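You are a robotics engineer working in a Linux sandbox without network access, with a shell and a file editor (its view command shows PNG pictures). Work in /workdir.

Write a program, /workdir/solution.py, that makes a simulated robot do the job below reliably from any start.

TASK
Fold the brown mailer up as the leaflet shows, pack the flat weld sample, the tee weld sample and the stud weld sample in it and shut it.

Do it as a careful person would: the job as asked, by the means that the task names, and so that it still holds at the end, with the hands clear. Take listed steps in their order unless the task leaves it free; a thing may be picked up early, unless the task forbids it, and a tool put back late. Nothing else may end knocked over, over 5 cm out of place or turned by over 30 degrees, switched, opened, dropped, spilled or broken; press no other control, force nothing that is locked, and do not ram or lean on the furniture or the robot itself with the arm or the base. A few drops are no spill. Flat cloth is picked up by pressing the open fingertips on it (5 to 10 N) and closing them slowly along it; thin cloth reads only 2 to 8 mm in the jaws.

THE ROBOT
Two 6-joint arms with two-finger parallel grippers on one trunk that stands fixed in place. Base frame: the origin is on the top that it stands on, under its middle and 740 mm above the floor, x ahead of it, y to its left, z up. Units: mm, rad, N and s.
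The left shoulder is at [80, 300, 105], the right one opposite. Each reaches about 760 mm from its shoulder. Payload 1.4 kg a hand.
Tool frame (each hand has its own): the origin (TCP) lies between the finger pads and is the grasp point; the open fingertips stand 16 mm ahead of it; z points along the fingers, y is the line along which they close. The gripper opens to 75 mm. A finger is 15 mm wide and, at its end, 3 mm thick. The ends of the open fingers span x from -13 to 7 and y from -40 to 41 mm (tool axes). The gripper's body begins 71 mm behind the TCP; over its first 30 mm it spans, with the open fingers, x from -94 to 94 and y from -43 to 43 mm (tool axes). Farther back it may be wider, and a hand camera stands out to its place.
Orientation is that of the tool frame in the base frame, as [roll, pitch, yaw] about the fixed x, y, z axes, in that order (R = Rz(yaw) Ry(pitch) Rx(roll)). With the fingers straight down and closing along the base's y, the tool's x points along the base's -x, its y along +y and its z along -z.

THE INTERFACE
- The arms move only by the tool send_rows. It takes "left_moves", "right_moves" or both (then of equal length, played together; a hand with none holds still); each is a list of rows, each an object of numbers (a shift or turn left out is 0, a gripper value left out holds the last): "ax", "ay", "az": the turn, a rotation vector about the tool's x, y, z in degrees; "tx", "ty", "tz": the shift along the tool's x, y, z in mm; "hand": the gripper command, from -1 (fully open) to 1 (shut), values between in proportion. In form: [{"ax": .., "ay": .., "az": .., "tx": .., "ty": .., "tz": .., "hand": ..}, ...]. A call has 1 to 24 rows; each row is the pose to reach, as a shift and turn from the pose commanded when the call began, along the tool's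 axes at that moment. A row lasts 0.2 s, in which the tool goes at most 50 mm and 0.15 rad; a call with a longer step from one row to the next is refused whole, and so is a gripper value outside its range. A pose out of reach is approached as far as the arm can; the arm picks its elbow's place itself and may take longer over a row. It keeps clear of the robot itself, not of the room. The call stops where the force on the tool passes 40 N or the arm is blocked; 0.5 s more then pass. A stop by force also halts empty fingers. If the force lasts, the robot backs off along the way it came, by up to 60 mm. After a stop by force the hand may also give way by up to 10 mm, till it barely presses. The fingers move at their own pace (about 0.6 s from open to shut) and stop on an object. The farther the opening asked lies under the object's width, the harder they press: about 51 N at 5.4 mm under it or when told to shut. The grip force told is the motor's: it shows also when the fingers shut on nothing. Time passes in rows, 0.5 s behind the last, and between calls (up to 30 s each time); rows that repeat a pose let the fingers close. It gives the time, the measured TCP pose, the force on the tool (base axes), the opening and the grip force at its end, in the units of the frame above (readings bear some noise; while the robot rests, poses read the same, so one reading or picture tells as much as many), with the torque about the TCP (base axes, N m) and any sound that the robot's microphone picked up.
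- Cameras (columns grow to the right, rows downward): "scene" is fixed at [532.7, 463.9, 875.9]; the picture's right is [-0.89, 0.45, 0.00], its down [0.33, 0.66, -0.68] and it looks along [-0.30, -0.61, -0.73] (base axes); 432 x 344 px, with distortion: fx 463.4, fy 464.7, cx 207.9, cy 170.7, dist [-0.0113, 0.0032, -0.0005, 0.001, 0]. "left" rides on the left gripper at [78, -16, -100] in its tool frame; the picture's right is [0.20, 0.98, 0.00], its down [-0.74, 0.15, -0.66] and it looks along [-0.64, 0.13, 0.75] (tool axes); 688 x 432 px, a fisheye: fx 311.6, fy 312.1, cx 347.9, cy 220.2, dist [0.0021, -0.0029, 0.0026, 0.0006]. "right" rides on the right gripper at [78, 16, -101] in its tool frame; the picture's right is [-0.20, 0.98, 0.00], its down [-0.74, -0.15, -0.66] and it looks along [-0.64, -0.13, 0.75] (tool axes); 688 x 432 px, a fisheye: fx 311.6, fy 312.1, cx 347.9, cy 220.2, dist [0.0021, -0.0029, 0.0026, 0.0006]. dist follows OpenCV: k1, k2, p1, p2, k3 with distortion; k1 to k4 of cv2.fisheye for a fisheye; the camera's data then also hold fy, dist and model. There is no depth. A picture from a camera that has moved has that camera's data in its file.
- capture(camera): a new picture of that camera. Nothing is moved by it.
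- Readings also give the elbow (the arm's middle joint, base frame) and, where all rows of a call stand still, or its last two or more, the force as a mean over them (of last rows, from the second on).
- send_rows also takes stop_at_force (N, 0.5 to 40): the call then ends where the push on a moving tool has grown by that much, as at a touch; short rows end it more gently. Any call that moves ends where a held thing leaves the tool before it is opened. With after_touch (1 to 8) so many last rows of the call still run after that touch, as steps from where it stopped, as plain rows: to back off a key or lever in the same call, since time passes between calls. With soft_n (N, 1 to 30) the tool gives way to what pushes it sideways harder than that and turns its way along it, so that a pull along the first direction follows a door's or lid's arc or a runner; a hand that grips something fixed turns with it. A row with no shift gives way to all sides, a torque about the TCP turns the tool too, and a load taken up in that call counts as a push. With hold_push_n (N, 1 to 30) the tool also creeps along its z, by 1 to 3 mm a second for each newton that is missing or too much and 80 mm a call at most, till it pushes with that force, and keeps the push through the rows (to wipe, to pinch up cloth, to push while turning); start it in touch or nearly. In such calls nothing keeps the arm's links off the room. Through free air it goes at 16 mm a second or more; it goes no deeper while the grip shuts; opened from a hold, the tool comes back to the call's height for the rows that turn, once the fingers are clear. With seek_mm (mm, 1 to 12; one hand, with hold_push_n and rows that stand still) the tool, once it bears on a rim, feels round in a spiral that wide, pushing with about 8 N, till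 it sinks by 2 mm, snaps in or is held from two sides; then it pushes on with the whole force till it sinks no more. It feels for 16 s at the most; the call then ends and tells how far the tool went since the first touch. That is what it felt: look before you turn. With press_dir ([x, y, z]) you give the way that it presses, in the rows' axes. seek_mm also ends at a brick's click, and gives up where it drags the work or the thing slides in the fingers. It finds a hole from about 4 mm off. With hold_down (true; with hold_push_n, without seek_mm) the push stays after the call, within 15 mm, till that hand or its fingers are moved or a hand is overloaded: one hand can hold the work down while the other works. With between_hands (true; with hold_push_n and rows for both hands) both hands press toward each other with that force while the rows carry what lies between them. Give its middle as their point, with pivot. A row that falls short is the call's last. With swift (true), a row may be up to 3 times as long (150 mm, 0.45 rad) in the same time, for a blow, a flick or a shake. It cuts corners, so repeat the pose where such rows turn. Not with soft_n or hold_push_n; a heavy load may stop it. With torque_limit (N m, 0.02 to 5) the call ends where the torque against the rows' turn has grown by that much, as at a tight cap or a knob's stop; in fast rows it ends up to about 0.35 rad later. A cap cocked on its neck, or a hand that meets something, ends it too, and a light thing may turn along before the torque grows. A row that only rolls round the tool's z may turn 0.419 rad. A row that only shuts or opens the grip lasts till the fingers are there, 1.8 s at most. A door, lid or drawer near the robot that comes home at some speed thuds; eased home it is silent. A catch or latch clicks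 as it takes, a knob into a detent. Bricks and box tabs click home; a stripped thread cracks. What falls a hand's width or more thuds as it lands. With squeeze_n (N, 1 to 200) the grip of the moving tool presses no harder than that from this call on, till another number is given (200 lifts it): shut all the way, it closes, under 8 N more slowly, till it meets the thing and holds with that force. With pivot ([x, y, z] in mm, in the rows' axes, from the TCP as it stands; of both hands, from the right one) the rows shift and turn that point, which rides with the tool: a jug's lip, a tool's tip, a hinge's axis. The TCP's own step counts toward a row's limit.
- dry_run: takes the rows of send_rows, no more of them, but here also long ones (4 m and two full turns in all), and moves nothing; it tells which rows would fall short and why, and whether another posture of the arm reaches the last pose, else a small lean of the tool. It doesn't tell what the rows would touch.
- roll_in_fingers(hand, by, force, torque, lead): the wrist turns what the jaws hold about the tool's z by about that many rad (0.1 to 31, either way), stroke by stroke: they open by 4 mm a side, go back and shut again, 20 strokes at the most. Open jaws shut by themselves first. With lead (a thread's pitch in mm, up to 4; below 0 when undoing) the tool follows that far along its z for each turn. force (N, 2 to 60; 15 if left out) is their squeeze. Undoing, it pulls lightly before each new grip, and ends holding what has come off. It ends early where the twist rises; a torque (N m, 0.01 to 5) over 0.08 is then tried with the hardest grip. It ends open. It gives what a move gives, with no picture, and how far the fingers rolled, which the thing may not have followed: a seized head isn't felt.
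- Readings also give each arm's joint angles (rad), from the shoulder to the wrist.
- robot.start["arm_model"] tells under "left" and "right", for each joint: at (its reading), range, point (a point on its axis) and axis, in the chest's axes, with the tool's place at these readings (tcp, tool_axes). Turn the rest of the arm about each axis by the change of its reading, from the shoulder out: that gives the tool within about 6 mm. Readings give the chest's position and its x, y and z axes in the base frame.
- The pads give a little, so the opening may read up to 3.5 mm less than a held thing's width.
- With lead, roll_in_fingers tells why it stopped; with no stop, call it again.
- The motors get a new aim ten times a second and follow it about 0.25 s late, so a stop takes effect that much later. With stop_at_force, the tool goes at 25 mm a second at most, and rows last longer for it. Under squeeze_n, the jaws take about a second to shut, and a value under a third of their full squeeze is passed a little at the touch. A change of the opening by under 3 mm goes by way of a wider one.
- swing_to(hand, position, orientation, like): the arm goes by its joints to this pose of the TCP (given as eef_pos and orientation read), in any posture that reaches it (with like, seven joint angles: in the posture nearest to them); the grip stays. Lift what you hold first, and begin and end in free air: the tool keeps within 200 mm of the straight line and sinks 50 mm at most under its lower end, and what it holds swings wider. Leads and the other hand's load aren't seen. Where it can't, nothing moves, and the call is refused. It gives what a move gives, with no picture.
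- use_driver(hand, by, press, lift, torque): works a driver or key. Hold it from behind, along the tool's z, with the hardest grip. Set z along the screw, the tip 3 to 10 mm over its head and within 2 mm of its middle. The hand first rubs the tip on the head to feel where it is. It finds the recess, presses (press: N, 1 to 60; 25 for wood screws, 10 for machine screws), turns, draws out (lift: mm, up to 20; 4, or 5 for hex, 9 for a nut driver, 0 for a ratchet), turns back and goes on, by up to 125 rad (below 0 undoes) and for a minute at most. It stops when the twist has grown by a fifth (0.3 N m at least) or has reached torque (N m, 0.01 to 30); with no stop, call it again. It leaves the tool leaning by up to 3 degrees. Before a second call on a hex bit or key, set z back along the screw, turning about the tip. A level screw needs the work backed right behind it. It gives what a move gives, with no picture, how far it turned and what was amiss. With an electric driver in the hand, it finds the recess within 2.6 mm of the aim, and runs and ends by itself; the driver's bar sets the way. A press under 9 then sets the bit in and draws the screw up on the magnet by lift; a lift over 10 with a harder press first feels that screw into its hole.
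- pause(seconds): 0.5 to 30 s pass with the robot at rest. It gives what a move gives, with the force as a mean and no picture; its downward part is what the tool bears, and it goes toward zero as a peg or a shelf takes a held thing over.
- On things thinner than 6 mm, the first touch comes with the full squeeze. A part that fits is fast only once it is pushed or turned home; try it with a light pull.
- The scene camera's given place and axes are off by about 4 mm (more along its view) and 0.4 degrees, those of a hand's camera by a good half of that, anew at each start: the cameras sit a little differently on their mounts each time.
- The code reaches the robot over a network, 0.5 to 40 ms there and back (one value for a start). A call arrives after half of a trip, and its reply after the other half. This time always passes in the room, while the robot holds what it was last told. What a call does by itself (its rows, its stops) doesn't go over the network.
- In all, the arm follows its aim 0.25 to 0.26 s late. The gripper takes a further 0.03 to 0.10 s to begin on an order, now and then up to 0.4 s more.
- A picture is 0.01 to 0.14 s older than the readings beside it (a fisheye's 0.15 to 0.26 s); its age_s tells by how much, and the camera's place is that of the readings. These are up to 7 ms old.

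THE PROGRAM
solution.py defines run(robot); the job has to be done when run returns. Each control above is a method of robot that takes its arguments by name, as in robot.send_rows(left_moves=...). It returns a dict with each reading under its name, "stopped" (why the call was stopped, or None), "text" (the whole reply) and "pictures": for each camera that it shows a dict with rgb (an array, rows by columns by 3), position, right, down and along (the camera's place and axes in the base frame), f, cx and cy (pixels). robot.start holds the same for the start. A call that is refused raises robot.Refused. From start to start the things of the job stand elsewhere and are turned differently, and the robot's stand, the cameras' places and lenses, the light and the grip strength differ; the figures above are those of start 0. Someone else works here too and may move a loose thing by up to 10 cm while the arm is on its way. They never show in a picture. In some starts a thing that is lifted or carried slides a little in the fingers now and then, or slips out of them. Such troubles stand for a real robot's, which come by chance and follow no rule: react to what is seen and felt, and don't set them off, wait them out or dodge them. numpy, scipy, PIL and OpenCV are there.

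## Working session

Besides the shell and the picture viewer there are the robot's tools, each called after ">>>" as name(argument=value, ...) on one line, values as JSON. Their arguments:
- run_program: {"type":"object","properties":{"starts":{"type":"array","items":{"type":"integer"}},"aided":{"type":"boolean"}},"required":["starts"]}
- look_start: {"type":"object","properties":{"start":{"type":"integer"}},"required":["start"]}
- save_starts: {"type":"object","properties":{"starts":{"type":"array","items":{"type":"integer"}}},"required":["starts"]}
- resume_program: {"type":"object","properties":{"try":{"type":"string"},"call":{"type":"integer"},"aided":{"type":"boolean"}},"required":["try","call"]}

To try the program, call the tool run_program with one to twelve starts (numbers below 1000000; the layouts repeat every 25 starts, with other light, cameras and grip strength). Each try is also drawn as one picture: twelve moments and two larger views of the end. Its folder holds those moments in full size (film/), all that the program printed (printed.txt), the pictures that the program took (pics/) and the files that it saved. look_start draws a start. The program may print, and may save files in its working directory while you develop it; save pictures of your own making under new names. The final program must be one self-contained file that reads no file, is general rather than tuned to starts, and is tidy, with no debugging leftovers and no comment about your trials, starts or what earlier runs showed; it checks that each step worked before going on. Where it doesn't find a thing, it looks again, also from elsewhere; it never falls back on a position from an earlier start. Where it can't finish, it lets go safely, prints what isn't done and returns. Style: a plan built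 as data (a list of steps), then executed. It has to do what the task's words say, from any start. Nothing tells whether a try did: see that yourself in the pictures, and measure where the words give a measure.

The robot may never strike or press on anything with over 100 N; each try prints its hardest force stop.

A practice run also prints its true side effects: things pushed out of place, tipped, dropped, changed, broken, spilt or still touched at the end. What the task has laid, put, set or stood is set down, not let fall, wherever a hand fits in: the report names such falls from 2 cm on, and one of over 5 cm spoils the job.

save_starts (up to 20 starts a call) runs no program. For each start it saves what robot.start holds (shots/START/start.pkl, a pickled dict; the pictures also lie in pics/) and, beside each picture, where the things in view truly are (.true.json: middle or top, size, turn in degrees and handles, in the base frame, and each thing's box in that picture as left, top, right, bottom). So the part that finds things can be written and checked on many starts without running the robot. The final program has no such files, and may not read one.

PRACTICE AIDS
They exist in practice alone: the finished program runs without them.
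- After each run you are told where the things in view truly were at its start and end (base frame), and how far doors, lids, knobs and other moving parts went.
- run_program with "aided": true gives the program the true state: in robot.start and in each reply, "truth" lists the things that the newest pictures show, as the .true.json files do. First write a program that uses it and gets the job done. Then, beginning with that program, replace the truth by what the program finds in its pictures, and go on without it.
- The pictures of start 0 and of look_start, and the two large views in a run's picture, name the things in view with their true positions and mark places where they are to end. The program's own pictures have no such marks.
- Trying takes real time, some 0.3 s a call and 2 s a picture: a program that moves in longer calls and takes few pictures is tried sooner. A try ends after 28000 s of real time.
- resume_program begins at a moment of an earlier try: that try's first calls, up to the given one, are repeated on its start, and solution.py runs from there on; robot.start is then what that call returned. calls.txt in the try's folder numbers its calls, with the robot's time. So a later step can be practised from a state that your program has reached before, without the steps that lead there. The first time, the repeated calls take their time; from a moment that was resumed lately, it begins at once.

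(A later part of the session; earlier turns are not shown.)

```bash
cd /workdir; cat dev/ol.py | head -60
```

```text
# offline helpers
import glob,pickle,json,time,sys
exec(''.join(open(f).read() for f in sorted(glob.glob('/workdir/src/[a-y]_*.py'))))
np.set_printoptions(suppress=True,precision=1,linewidth=200)
class FakeRobot:
    def __init__(s,start): s.start=pickle.load(open(f'/workdir/shots/{start%25}/start.pkl','rb'))
def truth0(start):
    T={}
    for f in glob.glob(f'/workdir/shots/{start}/pics/*.true.json'):
        t=json.load(open(f)); t=t if isinstance(t,list) else t['things']
        T.update({x['name']:x for x in t})
    return T
def draw(eyes,view,name):
    im=np.ascontiguousarray(view.rgb[...,::-1].astype(np.uint8)); e=eyes.edges(view,name)
    if len(e.at):
        o,s=eyes.matches(view,e,1.5*e.noise+.6)
        for a,f,c in zip(e.at,s.max(1)>0,e.cut): cv2.circle(im,tuple(int(v) for v in np.round(a*8)),7,((0,255,0) if c else (255,200,0)) if f else (0,0,255),-1,cv2.LINE_AA,3)
    return im
def grid(ims,c,s=1):
    ims=[cv2.resize(i,None,fx=s,fy=s,interpolation=cv2.INTER_AREA) for i in ims]; H=max(i.shape[0] for i in ims); W=max(i.shape[1] for i in ims); out=np.zeros((H*-(-len(ims)//c),W*c,3),np.uint8)
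    for k,i in enumerate(ims): out[k//c*H:k//c*H+i.shape[0],k%c*W:k%c*W+i.shape[1]]=i
    cv2.imwrite('/tmp/m.png',out)
def loadrun(run):
    d=glob.glob(f'/workdir/runs/{run}*')[0]; S=pickle.load(open(d+'/shots.pkl','rb'))
    F=sorted([f for f in glob.glob(d+'/pics/*.png') if '/000_' not in f],key=lambda f:int(f.split('/')[-1].split('_')[0]))[-len(S):]
    for s,f in zip(S,F): s['pic']['rgb']=cv2.imread(f)[...,::-1].copy()
    return int(d.split('start')[-1]),S
def setarms(rig,s):
    for h,a in rig.arms.items(): a.joints=s['q'][h]; a.width=s['w'][h]; a.tcp=a.chain(a.joints)[0]
```

```bash
cd /workdir; ls runs | tail -22; dev/L 061 3 880 1075 150
```

```text
050_start15
051_start15
052_start15
053_start15
054_start15
055_start15
056_start15
057_start15
058_start15
059_start15
060_start0
060_start1
060_start11
060_start12
060_start3
060_start7
061_start0
061_start1
061_start11
061_start12
061_start3
061_start7
881 look l 97/104 d -1,0,0 wing-:89/93 top-:89/83 
== 884 20 fold the first wing t=1555
# route l 31 rows margin 5, 0.5s
890 look l 184/214 d 0,-1,0 tuck:74/70 top-:89/83 
899 look r 123/125 d 2,-1,0 top-:89/83 
904 r 118,56,109 e -3,-3,3 F 3,7,1 w35.3 wing+=24 
905 r 103,49,108 e -3,-4,5 F 2,-2,-1 w51.9 wing+=54 
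906 r 77,56,107 e -2,1,6 F 3,-1,0 w57.5 wing+=101 
907 r 51,55,107 e -1,1,3 F 2,-5,-2 w14.7 lid=3 wing+=158 
909 r 95,51,107 e 0,2,2 F -1,-3,-1 w55.9 lid=-0 wing+=93 
912 look r 90/107 d 1,0,0 wing+:49/93 top-:89/83 
915 look r 130/156 d 1,-1,0 wing+:49/93 top-:89/83 
919 r 77,55,108 e -3,-1,4 F 0,-5,0 w58.0 wing+=100 
920 r 51,54,108 e 1,-1,0 F 4,-2,0 w15.1 lid=4 wing+=156 
922 r 95,50,107 e -1,2,-3 F -1,6,0 w55.8 lid=0 wing+=93 
925 look r 92/101 d 1,0,0 wing+:86/93 top-:89/83 
928 look r 126/137 d 1,0,0 wing+:86/93 top-:89/83 
933 r 76,55,107 e -4,-1,7 F 1,-4,0 w57.8 wing+=102 
934 r 50,54,108 e 0,-1,4 F 2,-4,-2 w15.0 lid=4 wing+=158 
936 r 94,51,107 e -3,0,3 F -1,5,-1 w55.7 lid=-0 wing+=94 
939 look r 106/119 d 1,0,0 front:88/90 wing+:52/94 top-:89/83 
Trying to fold the second wing: the wing doesn't stay in.
TROUBLE recover
944 look s 215/240 d 1,0,0 front:88/90 tuck:73/70 wing+:68/94 top-:89/83 
948 look l 163/185 d 2,1,0 tuck:73/70 wing+:68/94 top-:89/83 
952 look r 161/179 d 1,1,0 front:87/90 tuck:73/70 wing+:67/94 top-:89/83 
== 952 recovered t=1696
# route l 16 rows margin -3, 0.3s
956 look l 191/232 d 1,0,0 front:87/90 wing+:67/94 top-:89/83 
958 l -48,-53,40 e -2,1,-2 F -4,-2,0 w2.9 M266,-1,-91 
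965 look r 130/151 d 0,1,-1 front:87/90 wing+:67/94 top-:89/83 
970 r 76,53,107 e -5,1,6 F 1,1,-2 w57.7 wing+=104 
971 r 50,53,107 e -1,0,3 F 3,-4,-1 w14.3 lid=4 wing+=160 
972 wait wing+=158
973 r 94,48,107 e -1,3,2 F -1,5,0 w56.7 lid=-0 wing+=95 
976 look r 96/103 d 1,0,0 front:87/90 wing+:90/95 top-:89/83 
== 979 21 fold the second wing t=1751
# route r 28 rows margin 6, 0.6s
985 look r 213/232 d 1,-1,-1 front:86/90 top+:89/87 top-:89/83 
987 r 24,-52,40 e 0,-1,-2 F -1,2,0 w3.0 M264,-2,-91 
990 r 22,-48,40 e 1,-3,-1 F -3,3,0 w2.5 M239,-5,-72 
994 look r 202/233 d 4,2,0 front:87/90 top+:89/87 top-:89/83 
999 look r 89/97 d 4,2,0 front:87/90 top+:89/87 top-:89/83 
1002 r 20,59,155 e -3,-2,4 F 3,5,6 w33.4 tuck=113 
1003 r 20,12,134 e -2,2,2 F 1,0,2 w38.6 back=91 lid=13 tuck=118 
1004 r 19,-6,104 e -2,7,4 F 3,1,8 w45.2 lid=32 tuck=127 
1005 r 19,-10,79 e -4,9,5 F 1,-1,10 w57.2 lid=48 tuck=128 
1008 r 20,-9,79 e -3,6,3 F -2,2,6 w57.4 lid=51 
1009 r 18,-9,66 e 2,2,0 F 7,1,22 w72.6 M228,-10,-73 lid=62 tuck=120 tee@40,-13,12/-90/t0 stud@-20,-7,13/0/t0 
1013 r 18,-9,130 e -1,5,-3 F -1,0,-2 w72.0 back=89 lid=38 tuck=86 
1014 wait tuck=83
1015 look r FAILED 70/144 d 15,7,1 front:87/90 lid:70/39 top+:89/86 top-:89/83 
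1016 r 41,-9,169 e 0,4,-3 F 0,-1,-4 w72.0 tuck=76 
1018 look r FAILED 128/263 d 15,7,1 front:87/90 lid:70/37 tuck:85/76 top+:89/86 top-:89/83 
1020 look s 222/281 d 2,0,-1 back:92/89 lid:84/37 tuck:86/76 top+:89/86 top-:89/83 
1022 look r FAILED 104/205 d 2,0,-1 back:92/89 lid:84/37 tuck:86/76 top+:89/86 top-:89/83 
Trying to shut the lid: the mailer isn't where it was.
TROUBLE recover
1024 look s 242/308 d 1,1,0 back:92/89 lid:84/37 tuck:88/76 top+:89/86 top-:89/83 
1026 l -60,22,130 e 0,-2,1 F -6,-1,-3 w75.0 lid=49 
1028 look l FAILED 97/226 d 1,1,0 back:92/89 lid:84/49 tuck:88/75 top+:89/86 top-:89/83 
1029 l -28,-22,130 e -10,-2,-2 F 3,1,4 w75.0 M237,-24,-66 back=83 lid=46 tuck=79 flat@-23,29,12/173/t0 tee@22,-21,12/-97/t0 stud@-37,-7,13/-7/t0 
1031 look l FAILED 121/274 d -8,15,-7 back:92/83 lid:84/46 tuck:88/79 top+:89/86 top-:89/83 tee@40,-13,12/-90/t0 stud@-20,-8,13/1/t0
1032 l -152,12,130 e -3,0,0 F 1,-1,3 w75.0 lid=37 tuck=76 
1034 look l FAILED 81/207 d -8,15,-7 back:92/83 lid:84/37 tuck:88/76 top+:89/86 top-:89/83 flat@-11,30,12/-179/t0
1037 look l FAILED 171/257 d -8,15,-7 back:92/83 lid:84/37 tuck:88/76 top+:89/86 top-:89/83 
1039 r 112,32,130 e 3,0,-2 F 7,-3,-4 w74.8 M184,54,-83 lid=41 flat:260,-2,12/115/t0 tee:241,-66,12/-156/t0 stud@67,30,13/18/t0 
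1041 look r FAILED 121/256 d 45,-63,10 back:92/83 lid:84/41 tuck:88/76 top+:89/86 top-:89/83 flat@-2,32,12/-178/t0 tee@52,-9,12/-88/t0 stud@-9,-6,13/2
1042 r 97,129,130 e 2,-3,-3 F 2,-3,-1 w75.0 lid=37 
1044 look r FAILED 68/172 d 45,-63,10 back:92/83 lid:84/37 tuck:88/76 top+:89/86 top-:89/83 
1047 look r 131/176 d -16,-8,-11 back:94/83 lid:85/37 tuck:91/76 top+:89/86 top-:89/83 
== 1047 recovered t=1885
== 1047 22 shut the lid t=1885
```

```bash
cd /workdir; for s in 3 7 11 12; do echo "#### $s"; a=$(grep -E "^== [0-9]+ 13 " runs/061_start$s/log.txt | awk '{print $2}'); dev/L 061 $s $a $((a+125)) 135 | grep -v "^# route" | head -62; done
```

```text
#### 3
521 look r 170/187 d 1,-1,0 top+:-2/1 inner+:41/37 top-:-4/1 inner-:43/39 
== 521 13 fold the second front ear t=942
526 look l 308/385 d 1,0,0 top+:-2/1 inner+:40/37 top-:-4/1 
531 l 26,-54,40 e -3,2,0 F -6,2,3 w2.4 M272,-6,160 
535 look l 327/374 d -1,-1,-1 top+:-3/1 inner+:40/37 
540 look r 400/456 d -1,-1,-1 top+:-3/1 inner+:40/37 top-:-3/1 
545 r 24,-54,40 e -1,1,0 F -7,0,6 w2.4 M269,-24,-130 
549 look r 410/466 d 0,-1,1 top+:-3/1 inner+:41/37 top-:-2/1 
553 look r 348/395 d 0,0,1 top+:-3/1 inner+:40/37 
557 r 84,82,29 e 2,-1,-2 F -4,5,0 w2.1 M267,-26,-129 
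558 r 86,30,32 e -1,-3,-1 F 3,-1,12 w2.1 M263,-20,-128 back=90 
559 r 92,30,32 e 0,-4,-2 F 0,-4,21 w2.1 be+=78 outer+=2 
563 look l 222/299 d 0,1,0 top+:-3/1 inner+:41/37 top-:-2/1 inner-:42/39 
568 l -157,-14,38 e 0,5,4 F -2,0,0 w2.6 M265,-21,-129 top-=8 inner-=83 
570 l -107,-14,104 e 0,4,3 F -2,-5,-2 w2.5 outer-=75 top-=-3 inner-=13 
572 l -137,-11,89 e 0,1,4 F 1,0,3 w2.5 outer-=48 top-=1 inner-=37 
573 l -137,-11,89 e 1,0,3 F 1,2,3 w50.4 outer-=41 
576 look l 337/397 d -1,1,0 top+:-3/1 inner+:41/37 top-:-2/1 inner-:41/35 
582 l -91,-9,72 e -2,-1,0 F -4,5,0 w0.0 outer-=88 
584 l -89,-8,71 e 1,-1,-1 F -5,3,4 w0.0 M264,-21,-127 outer-=90 top-=8 inner-=46 
585 l -88,-8,71 e 2,-2,-2 F -8,4,10 w0.0 top-=14 inner-=50 
586 l -86,-8,71 e 4,-3,-3 F -8,0,11 w0.0 be-=93 top-=43 inner-=38 
587 l -84,-8,69 e 4,-3,-4 F -6,1,9 w0.0 top-=71 inner-=36 
588 l -82,-8,67 e 3,-3,-2 F -7,4,13 w0.0 top-=77 
589 l -82,-7,65 e 2,-3,-1 F -7,2,15 w0.0 top-=81 
591 l -113,-7,125 e 0,7,0 F 1,-2,-2 w0.0 outer-=52 top-=47 
593 look l 94/103 d -2,0,-1 top+:-3/1 inner+:41/37 outer-:49/52 inner-:41/36 
596 l -136,-6,73 e 0,-4,-1 F 0,-1,3 w57.5 be-=90 
598 l -70,-7,49 e -1,1,0 F -4,4,0 w56.6 outer-=90 top-=54 inner-=41 
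600 r 89,26,32 e 0,-2,-3 F 3,2,13 w2.1 M263,-24,-127 fe-=90 top-=75 inner-=105 
601 l -85,0,13 e 1,7,4 F -1,-2,6 w9.4 top-=77 inner-=103 
607 r 97,-12,90 e -2,-3,-3 F -1,0,-2 w26.1 back=84 
609 l -84,0,13 e 2,6,2 F -1,-2,0 w32.5 back=82 
613 look l 342/386 d -2,1,0 
622 l -82,-10,63 e -1,-3,1 F -1,-4,11 w0.0 top-=80 inner-=99 
 [('heard', 'click')]
623 l -82,-10,63 e -1,-4,0 F 0,1,19 w0.0 top-=82 inner-=97 
624 l -82,-10,63 e -1,-6,-2 F 0,-1,22 w0.0 top-=84 inner-=95 
628 look l 138/151 d -1,2,0 top-:88/85 
== 628 14 fold the back wall and one side t=1107
633 look l 249/287 d -2,2,0 top-:89/85 
637 l -88,-4,21 e 1,0,2 F 0,-1,5 w8.6 M262,-26,-127 
638 l -87,-5,22 e 2,1,2 F -5,3,0 w8.6 M271,-31,-58 
643 look r 281/346 d -2,-1,0 top+:-3/1 inner+:42/37 top-:88/85 inner-:92/95 
#### 7
418 look r 162/177 d 0,1,0 top+:-3/1 inner+:46/43 
== 418 13 fold the second front ear t=795
423 look l 270/339 d 0,1,0 top+:-3/1 inner+:46/43 
425 l 25,-54,40 e 0,2,0 F -5,-5,5 w2.8 M279,-4,91 
428 l 28,-51,40 e -1,1,1 F -5,0,3 w2.5 M274,-13,160 
432 look l 333/370 d -3,0,0 top+:-3/1 inner+:46/43 
437 look r 389/442 d -3,0,0 top+:-3/1 inner+:46/43 
442 r 27,-56,40 e -1,2,1 F -9,-2,6 w2.5 M273,-22,-129 
446 look r 404/469 d -1,0,0 top+:-3/1 inner+:46/43 
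450 look r 362/402 d -1,1,0 top+:-3/1 inner+:46/43 
454 r 84,81,28 e 1,-1,-1 F 0,-1,0 w2.2 M271,-23,-129 
455 r 86,31,32 e -1,-5,-1 F 2,-4,15 w2.2 M265,-17,-128 back=89 
456 r 92,31,32 e 0,-5,-3 F 2,-4,22 w2.2 be+=78 
460 look l 189/230 d 0,-1,1 top+:-3/1 inner+:46/43 
462 l -187,-13,18 e 2,3,1 F 0,-1,3 w27.7 M267,-18,-128 t3z5 back=93 outer-=-6 inner-=53 
463 l -155,-13,35 e 0,4,0 F -1,6,0 w2.8 outer-=2 top-=10 inner-=78 
465 l -105,-11,101 e 1,2,-1 F -2,0,-3 w2.8 outer-=76 top-=-3 inner-=11 
467 l -136,-8,85 e 3,-1,1 F 0,0,3 w2.5 M265,-18,-127 outer-=51 top-=1 inner-=33 
468 l -136,-9,85 e 2,-1,0 F 1,3,2 w49.8 outer-=41 
469 l -139,-33,129 e 0,7,-2 F 1,0,-3 w49.8 back=90 
471 look l 297/355 d -1,1,0 top+:-3/1 inner+:46/43 inner-:37/33 
477 l -90,-9,72 e -1,-2,-3 F -4,6,1 w0.0 outer-=90 
479 l -89,-10,71 e -1,0,-2 F -7,3,4 w0.0 top-=6 
480 l -88,-8,71 e 0,0,-2 F -7,3,10 w0.0 top-=13 inner-=44 
481 l -86,-8,71 e 1,-1,-3 F -7,1,11 w0.0 top-=35 inner-=42 
482 l -84,-8,69 e 2,-1,-3 F -8,3,10 w0.0 be-=93 top-=65 inner-=34 
483 l -82,-8,67 e 1,-1,-2 F -7,0,10 w0.0 top-=77 
484 l -82,-8,65 e 0,-1,-1 F -6,2,15 w0.0 top-=82 
486 l -112,-8,125 e 1,8,-1 F 1,-1,-2 w0.0 outer-=52 top-=48 
488 look l 103/108 d -2,0,-1 top+:-3/1 inner+:46/43 outer-:49/52 inner-:38/33 
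495 l -70,-7,49 e 0,-1,0 F -2,3,-2 w56.0 M266,-20,-126 be-=90 outer-=89 top-=56 inner-=40 
496 l -85,-2,13 e 7,2,7 F -7,-9,16 w22.4 M267,-22,-127 top-=95 inner-=66 
Trying to fold the back wall and one side: the side hasn't rolled in.
TROUBLE recover
498 l -85,-2,13 e 7,2,7 F -7,-10,16 w21.8 top-=93 inner-=70 
499 l -85,-2,13 e 4,2,2 F 0,0,4 w45.9 inner-=64 
500 l -84,-32,59 e 4,11,3 F 0,0,-1 w45.9 outer-=77 top-=70 inner-=46 
501 l -84,-32,90 e 2,5,-1 F 0,0,-3 w45.9 fe-=89 outer-=52 top-=54 inner-=35 
503 r 89,23,32 e 0,0,-1 F -3,-2,1 w26.0 M266,-22,-125 t8z9 back=45 fe+=89 
504 r 96,-15,71 e -8,-3,-2 F 4,4,-1 w26.0 t8z9 
505 r 96,-15,90 e -5,-1,-2 F 0,0,-2 w26.0 t8z9 
507 look s FAILED 102/177 d -2,3,-2 top+:-3/1 inner+:46/43 top-:47/53 inner-:38/34 t8z9
508 r 96,-15,130 e -5,-1,-2 F -1,-1,-1 w26.0 t9z9 
509 r 211,225,140 e 4,-3,0 F 3,-4,-3 w26.0 t9z9 
510 l -86,-34,120 e 2,7,-1 F 0,1,-2 w45.9 M270,-25,-125 t25z23 
 [('heard', 'thud')]
511 l -155,-225,130 e 4,4,0 F -5,-2,-4 w74.8 M493,-111,-84 t156z-651 
512 wait t156z-651
513 look l FAILED 3/185 d -229,92,-43 t156z-651
514 l -135,-270,130 e 2,1,-1 F 5,2,1 w74.8 t156z-651 
515 wait t156z-651
516 look l FAILED 44/335 d -229,92,-43 t156z-651
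517 l -261,-283,130 e -2,-2,-2 F 2,-1,3 w74.8 t156z-651 
518 wait t156z-651
519 look l FAILED 50/333 d -229,92,-43 t156z-651
520 l -182,-184,130 e 1,1,-1 F -4,-2,-3 w74.8 t156z-651 
521 wait t156z-651
522 look l FAILED 65/344 d -229,92,-43 t156z-651
523 l -449,-118,140 e 0,-3,-1 F 0,-5,-3 w74.8 t156z-651 
524 r 28,-263,130 e 2,-2,0 F -1,1,3 w74.5 t156z-651 
525 wait t156z-651
526 look r FAILED 12/443 d -229,92,-43 t156z-651
#### 11
381 look r 194/214 d 0,-1,0 top+:-4/1 inner+:44/38 top-:-2/1 
== 381 13 fold the second front ear t=716
386 look l 331/385 d 0,0,0 top+:-4/1 inner+:43/38 back ear-:87/90 inner-:41/38 
388 l 25,-54,40 e 0,2,0 F 4,2,0 w2.8 front=90 
389 l 25,-50,40 e 0,0,-1 F -7,-6,5 w2.8 t3z3 front=92 
390 l 25,-50,40 e 0,0,0 F -7,-6,4 w2.4 t3z3 
391 l 26,-49,40 e 0,-1,0 F -4,1,3 w2.4 M278,-7,161 front=90 fe+=91 
395 look l 337/390 d -2,-2,0 top+:-4/1 inner+:43/38 back ear-:87/90 
400 look r 381/458 d -2,-2,0 top+:-4/1 inner+:43/38 back ear-:87/90 top-:-2/1 
405 r 27,-51,40 e -3,-1,-1 F -7,-2,8 w2.4 M269,-19,-129 
409 look r 397/464 d 0,0,0 top+:-4/1 inner+:43/38 back ear-:87/90 top-:-2/1 
413 look r 347/387 d 0,1,0 top+:-4/1 inner+:44/38 
419 r 86,25,32 e -2,-2,-1 F 0,-4,16 w2.1 back=89 be+=86 
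420 r 93,24,32 e -1,-1,-3 F 1,-3,23 w2.1 M272,-19,-130 t2z4 be+=75 outer+=3 
421 l -184,-17,90 e -1,-6,-2 F 0,3,2 w75.0 t2z4 
422 l -184,-17,83 e -1,-4,0 F 0,0,3 w75.0 t2z4 
424 look l FAILED 173/346 d -4,1,1 outer+:0/3 top+:-4/1 inner+:44/38 top-:-2/1 inner-:42/38 t2z4
425 l -184,-38,123 e -2,1,-1 F 0,1,-3 w75.0 t2z4 
427 look l 263/371 d -2,-1,-2 lid:3/-0 back ear+:80/75 outer+:0/3 top+:-4/1 inner+:44/38 t2z4
428 l -186,-5,90 e 0,-7,-1 F 1,-5,-2 w75.0 t2z4 
429 l -186,-5,83 e -1,-4,1 F -1,1,3 w75.0 t2z4 
431 look l 216/313 d -3,-1,-2 back ear+:80/75 outer+:0/3 top+:-5/1 inner+:44/38 top-:-2/1 t2z4
432 l -186,-5,83 e 0,0,-1 F 1,-4,0 w75.0 t2z4 
433 l -187,-8,16 e 1,-1,-1 F 1,0,2 w54.0 t2z4 
435 r 95,24,32 e -3,-2,-2 F 0,1,19 w2.1 M277,-19,-132 t1z4 be+=73 top-=4 inner-=59 
436 l -184,-15,16 e 11,10,2 F 4,-4,0 w21.4 t1z4 outer-=-2 
436 l -184,-15,16 e 11,10,2 F 4,-4,0 w21.4 t1z4 
437 l -151,-15,35 e -1,8,0 F -2,5,0 w2.5 t2z4 outer-=7 top-=9 inner-=72 
438 l -152,-14,35 e -1,7,0 F 0,5,1 w2.0 t2z4 
439 l -103,-11,101 e 2,7,-4 F -2,3,-7 w2.1 M275,-19,-131 t4z8 be+=76 outer-=76 top-=-3 inner-=8 
441 l -133,-7,85 e 4,4,0 F 2,2,0 w2.1 t4z8 outer-=52 top-=1 inner-=29 
442 l -133,-9,85 e 1,4,0 F 0,2,1 w50.4 t3z6 outer-=41 
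443 l -136,-33,129 e -1,8,-2 F 1,1,-3 w50.4 t3z5 
445 look l FAILED 258/411 d -4,-2,-1 back:87/90 back ear+:80/76 outer+:0/4 top+:-5/1 inner+:44/38 front ear-:94/91 top-:-2/1 inner-:36/
446 l -139,-54,169 e -1,4,-2 F 0,-1,-4 w50.4 t3z5 
448 look l 311/438 d -1,1,-1 back:87/90 back ear+:80/76 outer+:0/4 top+:-4/1 inner+:45/38 inner-:33/29 t3z5
449 l -168,-6,135 e -2,-2,-3 F 3,-2,-1 w0.0 t2z5 
450 l -168,-6,49 e 1,-1,3 F 3,-5,0 w0.0 t2z5 
451 l -168,-6,49 e -1,0,-1 F 5,-6,0 w0.0 t2z5 
452 l -91,-7,72 e -4,-2,-5 F -6,6,0 w0.0 t2z5 outer-=84 
453 l -91,-7,72 e -2,-1,-4 F -5,4,-2 w0.0 t3z5 
454 l -91,-5,72 e 0,2,0 F 0,-1,-2 w0.0 t3z5 outer-=88 
455 l -88,-5,71 e 0,1,-4 F -3,4,0 w0.0 t2z5 outer-=90 
456 l -88,-5,71 e -2,0,-7 F -5,1,3 w0.0 M273,-18,-130 
457 l -88,0,71 e -3,-4,-9 F -7,4,7 w0.0 M270,-19,-128 
458 l -87,3,69 e -4,-6,-8 F -8,4,8 w0.0 M268,-19,-127 outer+=1 
459 l -87,6,67 e -4,-9,-6 F -8,4,6 w0.0 M266,-19,-126 be+=78 
462 l -117,9,125 e 3,7,2 F 1,-6,-1 w0.0 t2z4 outer-=60 
463 wait t2z4 outer-=51
464 look l FAILED 53/278 d 7,3,-6 back:87/91 top+:-4/1 inner+:45/38 top-:46/1 inner-:33/29 t2z4
465 l -124,5,169 e 4,2,-1 F 2,0,-3 w0.0 t2z4 
467 look l FAILED 25/276 d 7,3,-6 back:87/91 top+:-4/1 inner+:45/38 inner-:33/29 t2z4
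469 look s 206/272 d 0,0,0 lid:3/-0 top+:-4/1 inner+:48/38 inner-:33/29 t2z4
471 look l 85/118 d 0,-1,0 top+:-4/1 inner+:48/38 inner-:33/29 t2z4
472 l -136,-6,135 e -1,-3,-4 F -3,5,1 w57.4 t2z4 back=91 
473 l -136,-6,78 e 1,-5,0 F 0,1,2 w57.4 t2z4 
474 l -136,-6,78 e -2,2,-1 F -1,2,3 w57.4 t2z4 outer-=49 
475 l -136,-6,78 e -1,2,-1 F 3,-3,-2 w57.4 t2z4 
476 l -136,-6,78 e -1,2,0 F 3,-3,-2 w57.4 t2z4 
477 l -73,-8,49 e -3,-1,-1 F -7,-2,3 w56.4 M265,-24,-127 outer-=70 top-=-2 inner-=22 
478 l -97,-4,13 e -6,-6,4 F -5,-10,22 w41.4 M263,-35,-126 be+=82 fe-=85 outer-=54 top-=32 inner-=51 
Trying to fold the back wall and one side: the side hasn't rolled in.
#### 12
127 samples flat 0.90 d1,0,1 tee 0.64 d0,1,3
130 samples flat 0.85 d-1,1,-1 tee 0.77 d0,2,1
134 samples tee 0.49 d-368,-1116,39
```

```bash
cd /workdir; dev/L 061 3 643 740 135 | grep -v "^# route"; echo; grep -E "^==" runs/061_start12/log.txt | tail -8;  a=$(grep -E "^== [0-9]+ 13 " runs/061_start1/log.txt | awk '{print $2}'); echo $a;  grep -E "^==" runs/061_start1/log.txt | tail -8
```

```text
643 look r 281/346 d -2,-1,0 top+:-3/1 inner+:42/37 top-:88/85 inner-:92/95 
648 r 188,-13,16 e -1,2,2 F 0,-3,4 w32.2 outer+=-1 
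649 r 156,-14,38 e 1,4,3 F 1,0,2 w2.5 top+=6 inner+=85 
651 r 106,-14,104 e 3,4,2 F 3,0,-1 w2.3 outer+=74 top+=-3 inner+=15 
653 r 136,-13,89 e 0,3,4 F -1,2,3 w2.3 outer+=49 top+=0 inner+=36 
654 r 136,-13,89 e 0,3,4 F -1,-3,-1 w50.2 outer+=40 
657 look r 263/319 d -1,-2,0 top+:-3/0 inner+:41/36 top-:88/85 inner-:92/95 
659 r 171,-10,47 e -4,-5,3 F 1,-1,2 w0.0 be+=86 
663 r 91,-10,72 e 2,-1,-4 F 5,5,1 w0.0 be+=89 outer+=89 
666 r 89,-10,71 e -1,2,0 F 3,4,3 w0.0 top+=5 inner+=45 
667 r 88,-10,71 e -1,1,-1 F 6,2,7 w0.0 top+=10 inner+=54 
668 r 86,-10,71 e -1,0,-1 F 8,4,11 w0.0 be+=93 fe+=97 top+=15 
669 r 84,-10,69 e -2,1,0 F 6,-4,12 w0.0 be+=95 fe+=105 outer+=91 top+=32 
670 r 82,-10,67 e -2,1,0 F 7,1,12 w0.0 fe+=107 top+=52 inner+=39 
671 r 81,-10,65 e -2,1,0 F 4,2,11 w0.0 top+=77 
673 r 111,-10,125 e -1,6,3 F -2,-5,-2 w0.0 top+=45 
675 look r 116/139 d -1,-1,0 top+:50/45 inner+:46/38 top-:88/85 inner-:92/95 
678 r 131,-7,72 e -1,-5,-2 F 0,0,3 w54.5 be+=90 fe+=91 outer+=52 
680 r 71,-7,49 e 0,2,1 F 4,2,1 w55.6 outer+=89 top+=52 inner+=44 
681 r 87,-2,13 e -3,5,4 F 2,-4,12 w9.2 M270,-27,-56 top+=74 inner+=106 
693 look r 299/327 d -1,-2,0 top+:78/74 inner+:102/105 top-:88/84 inner-:92/96 
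 [('heard', 'click')]
703 r 83,-10,63 e -1,-1,1 F 1,3,15 w0.0 top+=83 inner+=96 
704 r 83,-10,63 e -1,-1,0 F 0,-1,21 w0.0 top+=87 inner+=93 
709 look r 144/157 d -1,-2,0 top-:89/84 
== 709 15 fold the other side t=1230
712 look r 228/260 d -1,-2,0 top-:89/84 inner-:92/96 
714 r 26,-54,40 e -1,0,-2 F -3,5,5 w2.8 M270,-29,-56 
717 r 26,-54,40 e -1,1,-1 F 4,-1,1 w2.4 M270,2,-89 
721 look r 232/266 d 1,-1,-1 top-:89/84 inner-:92/96 
725 samples flat 0.89 d1,1,0
730 l -492,-149,24 e 0,2,-3 F 2,0,-6 w29.8 flat:111,487,25/-15/t0 
733 l -492,-149,32 e -3,2,-4 F 1,1,-7 w29.8 flat:111,490,32/-15/t0 
734 l -492,-149,100 e -5,0,-5 F 0,1,-6 w29.8 flat:109,492,99/-15/t1 
736 l -9,1,100 e 0,-9,-5 F -6,-3,-6 w29.8 flat@-7,-12,99/178/t17 
737 l -9,1,92 e 0,-4,0 F 1,1,-1 w29.8 flat@-7,-6,96/179/t19 
739 look l 157/195 d 2,0,-1 top-:89/84 inner-:92/96 
740 l -9,0,91 e 2,-1,1 F -1,0,-3 w29.8 flat@-6,-3,97/179/t20 

== 25 2 aim the left hand t=45
== 44 recovered t=73
== 77 3 clear the flat sample away t=124
== 96 4 clear the tee sample away t=150
== 119 recovered t=185
== 180 recovered t=287
== 214 recovered t=342
== 258 GAVE UP 5 t=419
484
== 370 10 fold the first back ear t=637
== 430 11 fold the second back ear t=754
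== 459 12 fold the first front ear t=810
== 484 13 fold the second front ear t=857
== 604 recovered t=1067
== 652 recovered t=1164
== 688 recovered t=1264
== 697 GAVE UP 14 t=1291
```

```bash
cd /workdir; dev/L 061 1 505 640 135 | grep -v "^# route" | head -75; dev/L 061 3 741 883 135 | grep -v "^# route"
```

```text
508 r 27,-54,40 e -1,0,0 F -7,-1,8 w2.4 M270,-22,-130 
512 look r 384/460 d 0,0,0 
516 look r 355/402 d 0,1,0 
519 r 82,82,28 e 3,-1,0 F 1,1,2 w2.0 M265,-25,-129 
520 r 83,29,32 e 1,-3,-1 F 3,-1,11 w2.0 M263,-20,-129 back=89 inner+=47 
521 r 89,30,32 e 3,-4,-2 F 1,-5,24 w2.0 be+=77 
525 look l 270/312 d -1,1,0 
530 l -156,-15,35 e 0,8,5 F 1,-1,7 w2.8 M265,-21,-129 top-=3 inner-=86 
532 l -106,-12,101 e -5,5,3 F -4,-1,1 w2.8 outer-=70 top-=-2 inner-=19 
533 wait inner-=17
534 l -137,-9,85 e -1,2,3 F 0,-1,3 w2.6 M263,-21,-127 outer-=45 top-=0 inner-=41 
535 l -137,-9,85 e -2,2,2 F 0,3,2 w49.6 outer-=38 
538 look l 315/366 d 0,1,0 
544 l -90,-9,72 e 0,-2,0 F -5,5,1 w0.0 outer-=88 
546 l -89,-9,71 e 2,-1,0 F -3,4,4 w0.0 outer-=90 top-=5 inner-=50 
547 l -89,-9,71 e 2,-2,-1 F -6,4,8 w0.0 top-=9 inner-=54 
548 l -87,-8,71 e 3,-2,-1 F -8,3,12 w0.0 top-=22 
549 l -84,-8,69 e 3,-2,0 F -7,2,14 w0.0 top-=34 
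550 l -83,-8,67 e 3,-2,1 F -5,-2,10 w0.0 top-=52 inner-=42 
551 l -82,-8,65 e 3,-2,1 F -3,3,12 w0.0 top-=74 
552 wait top-=77
553 l -112,-7,125 e 0,7,2 F 1,-3,-2 w0.0 back=91 top-=44 
555 look l 94/101 d -1,0,-1 top-:48/44 
558 l -135,-5,73 e -5,-9,-3 F 1,0,2 w57.2 outer-=52 
561 l -71,-5,49 e 0,2,2 F -4,5,1 w56.4 be+=79 outer-=88 top-=49 inner-=46 
563 r 87,24,32 e 3,0,-3 F 2,-1,15 w2.0 M262,-24,-126 fe-=90 outer-=90 top-=69 inner-=111 
568 r 82,23,32 e 3,1,-1 F 4,1,0 w26.0 M260,-28,-126 
569 r 88,-16,71 e -5,-1,-1 F 2,4,-1 w26.0 back=86 be+=86 
572 l -82,-1,13 e 8,8,8 F -1,-1,1 w32.4 M266,-21,-127 back=78 top-=63 inner-=93 
573 l -81,-1,59 e 12,13,9 F 0,-1,-3 w32.4 M247,-6,-123 t19z35 top-=60 inner-=91 
574 l -70,12,90 e 1,4,0 F 0,0,-4 w32.4 M241,11,-124 t27z50 
575 wait M238,13,-123 t28z49 front=86 inner-=89
576 look l FAILED 56/350 d 24,-35,-4 back ear+:78/86 top-:78/59 inner-:102/89 t28z49
577 l -89,43,128 e 1,2,-1 F 0,1,-3 w32.4 M185,28,-124 t51z42 be-=79 outer-=53 top-=43 inner-=65 
579 look l FAILED 26/328 d 78,-51,-3 front:88/86 back ear+:78/86 back ear-:90/79 outer-:90/52 top-:78/43 inner-:102/65 t51z42
581 look s FAILED 127/271 d 78,-51,-3 front:88/86 back ear+:78/86 back ear-:90/79 outer-:90/52 top-:78/43 inner-:102/65 t51z42
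Trying to fold the back wall and one side: the mailer isn't where it was.
TROUBLE recover
583 look s FAILED 137/277 d 78,-51,-3 front:88/86 back ear+:78/86 back ear-:90/79 outer-:90/52 top-:78/43 inner-:102/65 t51z42
584 r 93,76,130 e -3,0,-2 F 0,-1,-2 w26.0 t51z42 
585 r 211,317,140 e 5,-3,-3 F 3,-4,-3 w26.0 t51z42 back=51 
586 l -29,61,130 e 1,6,0 F -2,-5,-3 w74.4 t51z42 
588 look l FAILED 66/367 d 78,-51,-3 front:88/86 back:83/51 back ear+:78/86 back ear-:90/79 outer-:90/52 top-:78/43 inner-:102/65 t51z4
589 l 35,74,130 e -2,-2,-1 F 3,6,3 w74.4 t51z42 
591 look l FAILED 44/281 d 78,-51,-3 front:88/86 back:83/51 back ear+:78/86 back ear-:90/79 outer-:90/52 top-:78/43 inner-:102/65 t51z4
592 l -73,-50,130 e -2,-3,-2 F 1,1,2 w74.4 t51z42 
594 look l FAILED 84/291 d 78,-51,-3 front:88/86 back:83/51 back ear+:78/86 back ear-:90/79 outer-:90/52 top-:78/43 inner-:102/65 t51z4
595 l -76,70,130 e 1,0,0 F -1,-5,-2 w74.4 M189,25,-124 t58z46 back=58 outer-=48 top-=46 inner-=68 
597 look l FAILED 130/376 d 73,-47,-3 front:88/86 back:83/58 back ear+:78/86 back ear-:90/79 outer-:90/47 top-:78/46 inner-:102/68 t58z
598 l -303,-79,140 e -1,2,-3 F 1,-2,-4 w74.4 M185,46,-132 t51z42 outer-=41 top-=43 inner-=65 
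599 r -119,144,130 e 2,-1,-2 F 10,-1,-4 w75.0 t51z42 back=51 
601 look r FAILED 23/121 d 77,-68,5 front:88/86 back:83/51 back ear+:78/86 back ear-:90/79 outer-:90/41 top-:78/43 inner-:102/65 t51z42
602 r 84,96,130 e 0,1,0 F 0,-1,1 w75.0 t51z42 
604 look r FAILED 94/388 d 77,-68,5 front:88/86 back:83/51 back ear+:78/86 inner-:102/65 t51z42
== 604 recovered t=1067
605 r 178,354,140 e 0,-4,-3 F 2,-3,-4 w75.0 t51z42 
606 l -82,87,110 e 1,-1,0 F 1,-7,-3 w0.0 t51z42 
607 l -82,87,83 e 2,-5,1 F 0,-1,2 w0.0 t51z42 
608 l -82,87,83 e 0,2,-1 F 0,3,2 w0.0 t51z42 
609 l -82,87,83 e 0,1,-2 F -2,7,2 w0.0 t51z42 
610 l -82,87,83 e 0,2,-1 F -1,-1,-4 w0.0 t51z42 
611 l -82,87,67 e 0,-1,3 F 0,0,2 w0.0 t51z42 
612 l -82,88,63 e -6,-2,-4 F -1,-3,0 w0.0 t50z41 
613 l -82,88,63 e -11,-4,-9 F -1,1,1 w0.0 t50z41 outer-=46 
614 l -82,89,63 e -15,-6,-13 F -1,0,3 w0.0 t49z41 top-=46 
615 l -82,89,71 e -4,3,-2 F 0,0,-3 w0.0 t49z41 
616 l -82,89,100 e -2,5,-3 F 0,2,-2 w0.0 t49z41 
618 look l FAILED 5/38 d 78,-69,5 front:88/86 back:83/49 back ear-:90/79 outer-:90/46 top-:88/45 inner-:92/65 t49z41
619 l -81,89,145 e -1,1,-1 F 0,-7,-4 w0.0 t49z41 
621 look l FAILED 38/153 d 78,-69,5 front:88/86 back:83/49 back ear+:78/86 back ear-:90/79 outer-:90/46 top-:88/45 inner-:92/65 t49z41
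623 look s 85/140 d 113,-93,0 front:88/86 back:96/49 back ear+:79/86 back ear-:90/79 outer-:66/46 top-:88/45 inner-:92/65 t49z41
625 look l FAILED 10/75 d 113,-93,0 front:88/86 back:96/49 back ear+:79/86 back ear-:90/79 outer-:66/46 top-:88/45 inner-:92/65 t49z41
Trying to fold the back wall and one side: the mailer isn't where it was.
TROUBLE recover
627 look s FAILED 94/178 d 113,-93,0 front:88/86 back:96/49 back ear+:79/86 back ear-:90/79 outer-:66/46 top-:88/45 inner-:92/65 t49z41
741 l -10,28,21 e 0,2,1 F 1,0,-1 w29.8 flat@-9,27,28/-180/t20 
743 l -9,31,12 e 1,-3,1 F -5,-3,4 w29.8 flat@-9,26,19/179/t20 
744 l -16,27,12 e 3,-1,0 F -3,-1,1 w37.8 M273,-5,-91 flat@-11,29,12/-180/t0 
747 look l 211/259 d 2,-3,1 top-:89/84 inner-:93/96 
== 747 16 pack the flat sample t=1294
751 samples tee 0.57 d0,-1,3
757 r 387,44,4 e 0,-1,2 F 1,3,5 w9.3 tee:322,-396,9/73/t1 
758 r 387,44,24 e 1,2,-1 F 0,0,-5 w9.3 tee:325,-397,26/73/t0 
761 r 387,44,32 e 1,2,-1 F 0,1,-4 w9.3 tee:325,-397,33/73/t0 
762 r 387,44,100 e 2,2,-8 F -1,-1,-3 w9.3 tee:325,-398,95/73/t0 
763 r 53,-14,100 e 2,-4,-2 F 4,-3,-3 w9.3 tee@41,-18,101/-90/t1 
764 r 53,-14,92 e 3,-3,-1 F -2,2,1 w9.3 tee@42,-18,94/-90/t1 
766 look r 167/189 d 2,-2,0 top-:89/84 
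767 r 54,-13,92 e 0,0,-1 F 2,-2,-3 w9.3 tee@39,-15,94/-89/t0 
768 r 53,-14,17 e -3,0,0 F 0,1,1 w9.3 tee@37,-14,20/-89/t1 
769 r 53,-14,17 e 0,-1,-2 F -4,2,0 w9.3 tee@39,-15,18/-89/t1 
771 r 53,-14,7 e 2,-1,2 F -5,2,5 w9.3 tee@41,-16,12/-89/t0 
775 look r 180/195 d 2,-2,0 top-:89/84 
== 775 17 pack the tee sample t=1331
779 samples stud 0.87 d0,-1,-1 flat 0.58 d-221,563,-89
783 l -468,-24,24 e -1,1,-5 F -1,0,-5 w12.0 stud:259,465,27/39/t0 
786 l -468,-24,32 e 0,1,-6 F 0,0,-5 w12.0 stud:258,465,34/39/t0 
787 l -468,-24,100 e -3,4,-6 F 0,0,-3 w12.0 stud:262,467,101/39/t1 
788 l -20,-15,100 e 1,-3,-1 F -5,-4,-4 w12.0 stud@-16,-18,107/0/t1 
789 l -20,-15,92 e -1,-3,0 F 5,2,1 w12.0 stud@-18,-18,100/0/t1 
791 look l 191/232 d 2,-2,0 top-:89/84 
793 l -20,-14,17 e 2,0,3 F 0,0,2 w12.0 stud@-17,-15,28/0/t1 
794 l -20,-14,17 e 0,1,0 F -2,-2,0 w12.0 stud@-19,-14,26/0/t0 
795 l -20,-14,7 e 1,0,1 F 0,1,2 w12.0 stud@-19,-13,16/0/t0 
796 l -20,-14,7 e 1,1,1 F 0,0,2 w21.0 stud@-19,-14,13/0/t0 
799 look l 185/232 d 2,-2,0 top-:89/84 
== 799 18 pack the stud sample t=1364
804 look r 208/242 d 1,-2,0 top-:88/84 
809 r 34,-55,40 e -6,2,-1 F -8,1,10 w2.4 M273,-161,-90 
813 look r 204/245 d 1,-3,0 top-:88/84 
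818 look l 38/39 d 1,-3,0 top-:88/84 
823 l -50,36,138 e 0,0,5 F -2,-4,2 w2.2 M298,-160,-90 tuck=120 
824 wait lid=2
825 l -50,27,171 e -1,2,2 F 0,0,0 w2.0 M298,-161,-88 tuck=74 
826 l -50,27,171 e 0,2,3 F 1,1,-5 w30.0 tuck=71 
829 look s FAILED 125/270 d -24,-3,-2 tuck:77/71 top-:88/84 
== 829 19 fold the tuck flap t=1430
833 look r 239/262 d 0,0,0 tuck:76/71 top-:89/84 
836 look r 217/245 d 0,-1,0 tuck:76/71 top-:89/84 
838 r 50,-50,40 e -1,-2,-3 F 0,1,1 w2.9 M296,-161,-89 
841 r 48,-51,40 e 1,-1,-1 F 4,-1,-1 w2.5 M268,-1,-91 
845 look l 125/135 d -2,0,0 
849 l -117,52,109 e 1,-3,-1 F -4,7,0 w34.8 wing-=24 
850 l -102,45,108 e 2,-4,3 F -1,-3,-1 w52.4 wing-=60 
851 l -76,52,107 e 3,0,6 F -2,0,1 w58.4 wing-=102 
852 l -50,51,108 e 0,1,2 F -2,-2,0 w14.2 wing-=160 
853 wait wing-=157
854 l -94,47,107 e 1,4,-1 F 1,5,-1 w56.5 wing-=93 
855 l -141,46,144 e -1,7,-1 F 3,-3,-2 w56.5 lid=-0 
857 look l 100/120 d -2,1,0 wing-:53/93 top-:88/83 
860 look l 136/164 d -1,1,0 wing-:53/93 top-:88/83 
863 l -77,53,107 e 3,1,1 F -1,0,1 w57.6 wing-=99 
864 l -51,52,108 e -1,1,-1 F -3,-4,-1 w15.1 lid=3 wing-=156 
866 l -95,48,107 e 0,1,-3 F -1,4,0 w56.1 wing-=93 
867 l -142,47,144 e -2,7,-4 F 0,-3,-1 w56.1 lid=0 
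869 look l 98/116 d -2,0,0 wing-:52/93 top-:89/83 
872 look l 132/163 d -1,1,0 wing-:53/93 top-:89/83 
875 l -77,52,108 e 3,-1,1 F -1,-5,0 w58.1 wing-=99 
876 l -51,51,108 e 0,0,-1 F -3,-4,0 w15.9 lid=3 wing-=156 
878 l -95,49,107 e 0,2,-3 F 0,5,0 w56.4 wing-=93 
879 l -142,48,144 e -3,5,-3 F 2,-5,-1 w56.4 lid=-0 
881 look l 97/104 d -1,0,0 wing-:89/93 top-:89/83 
```

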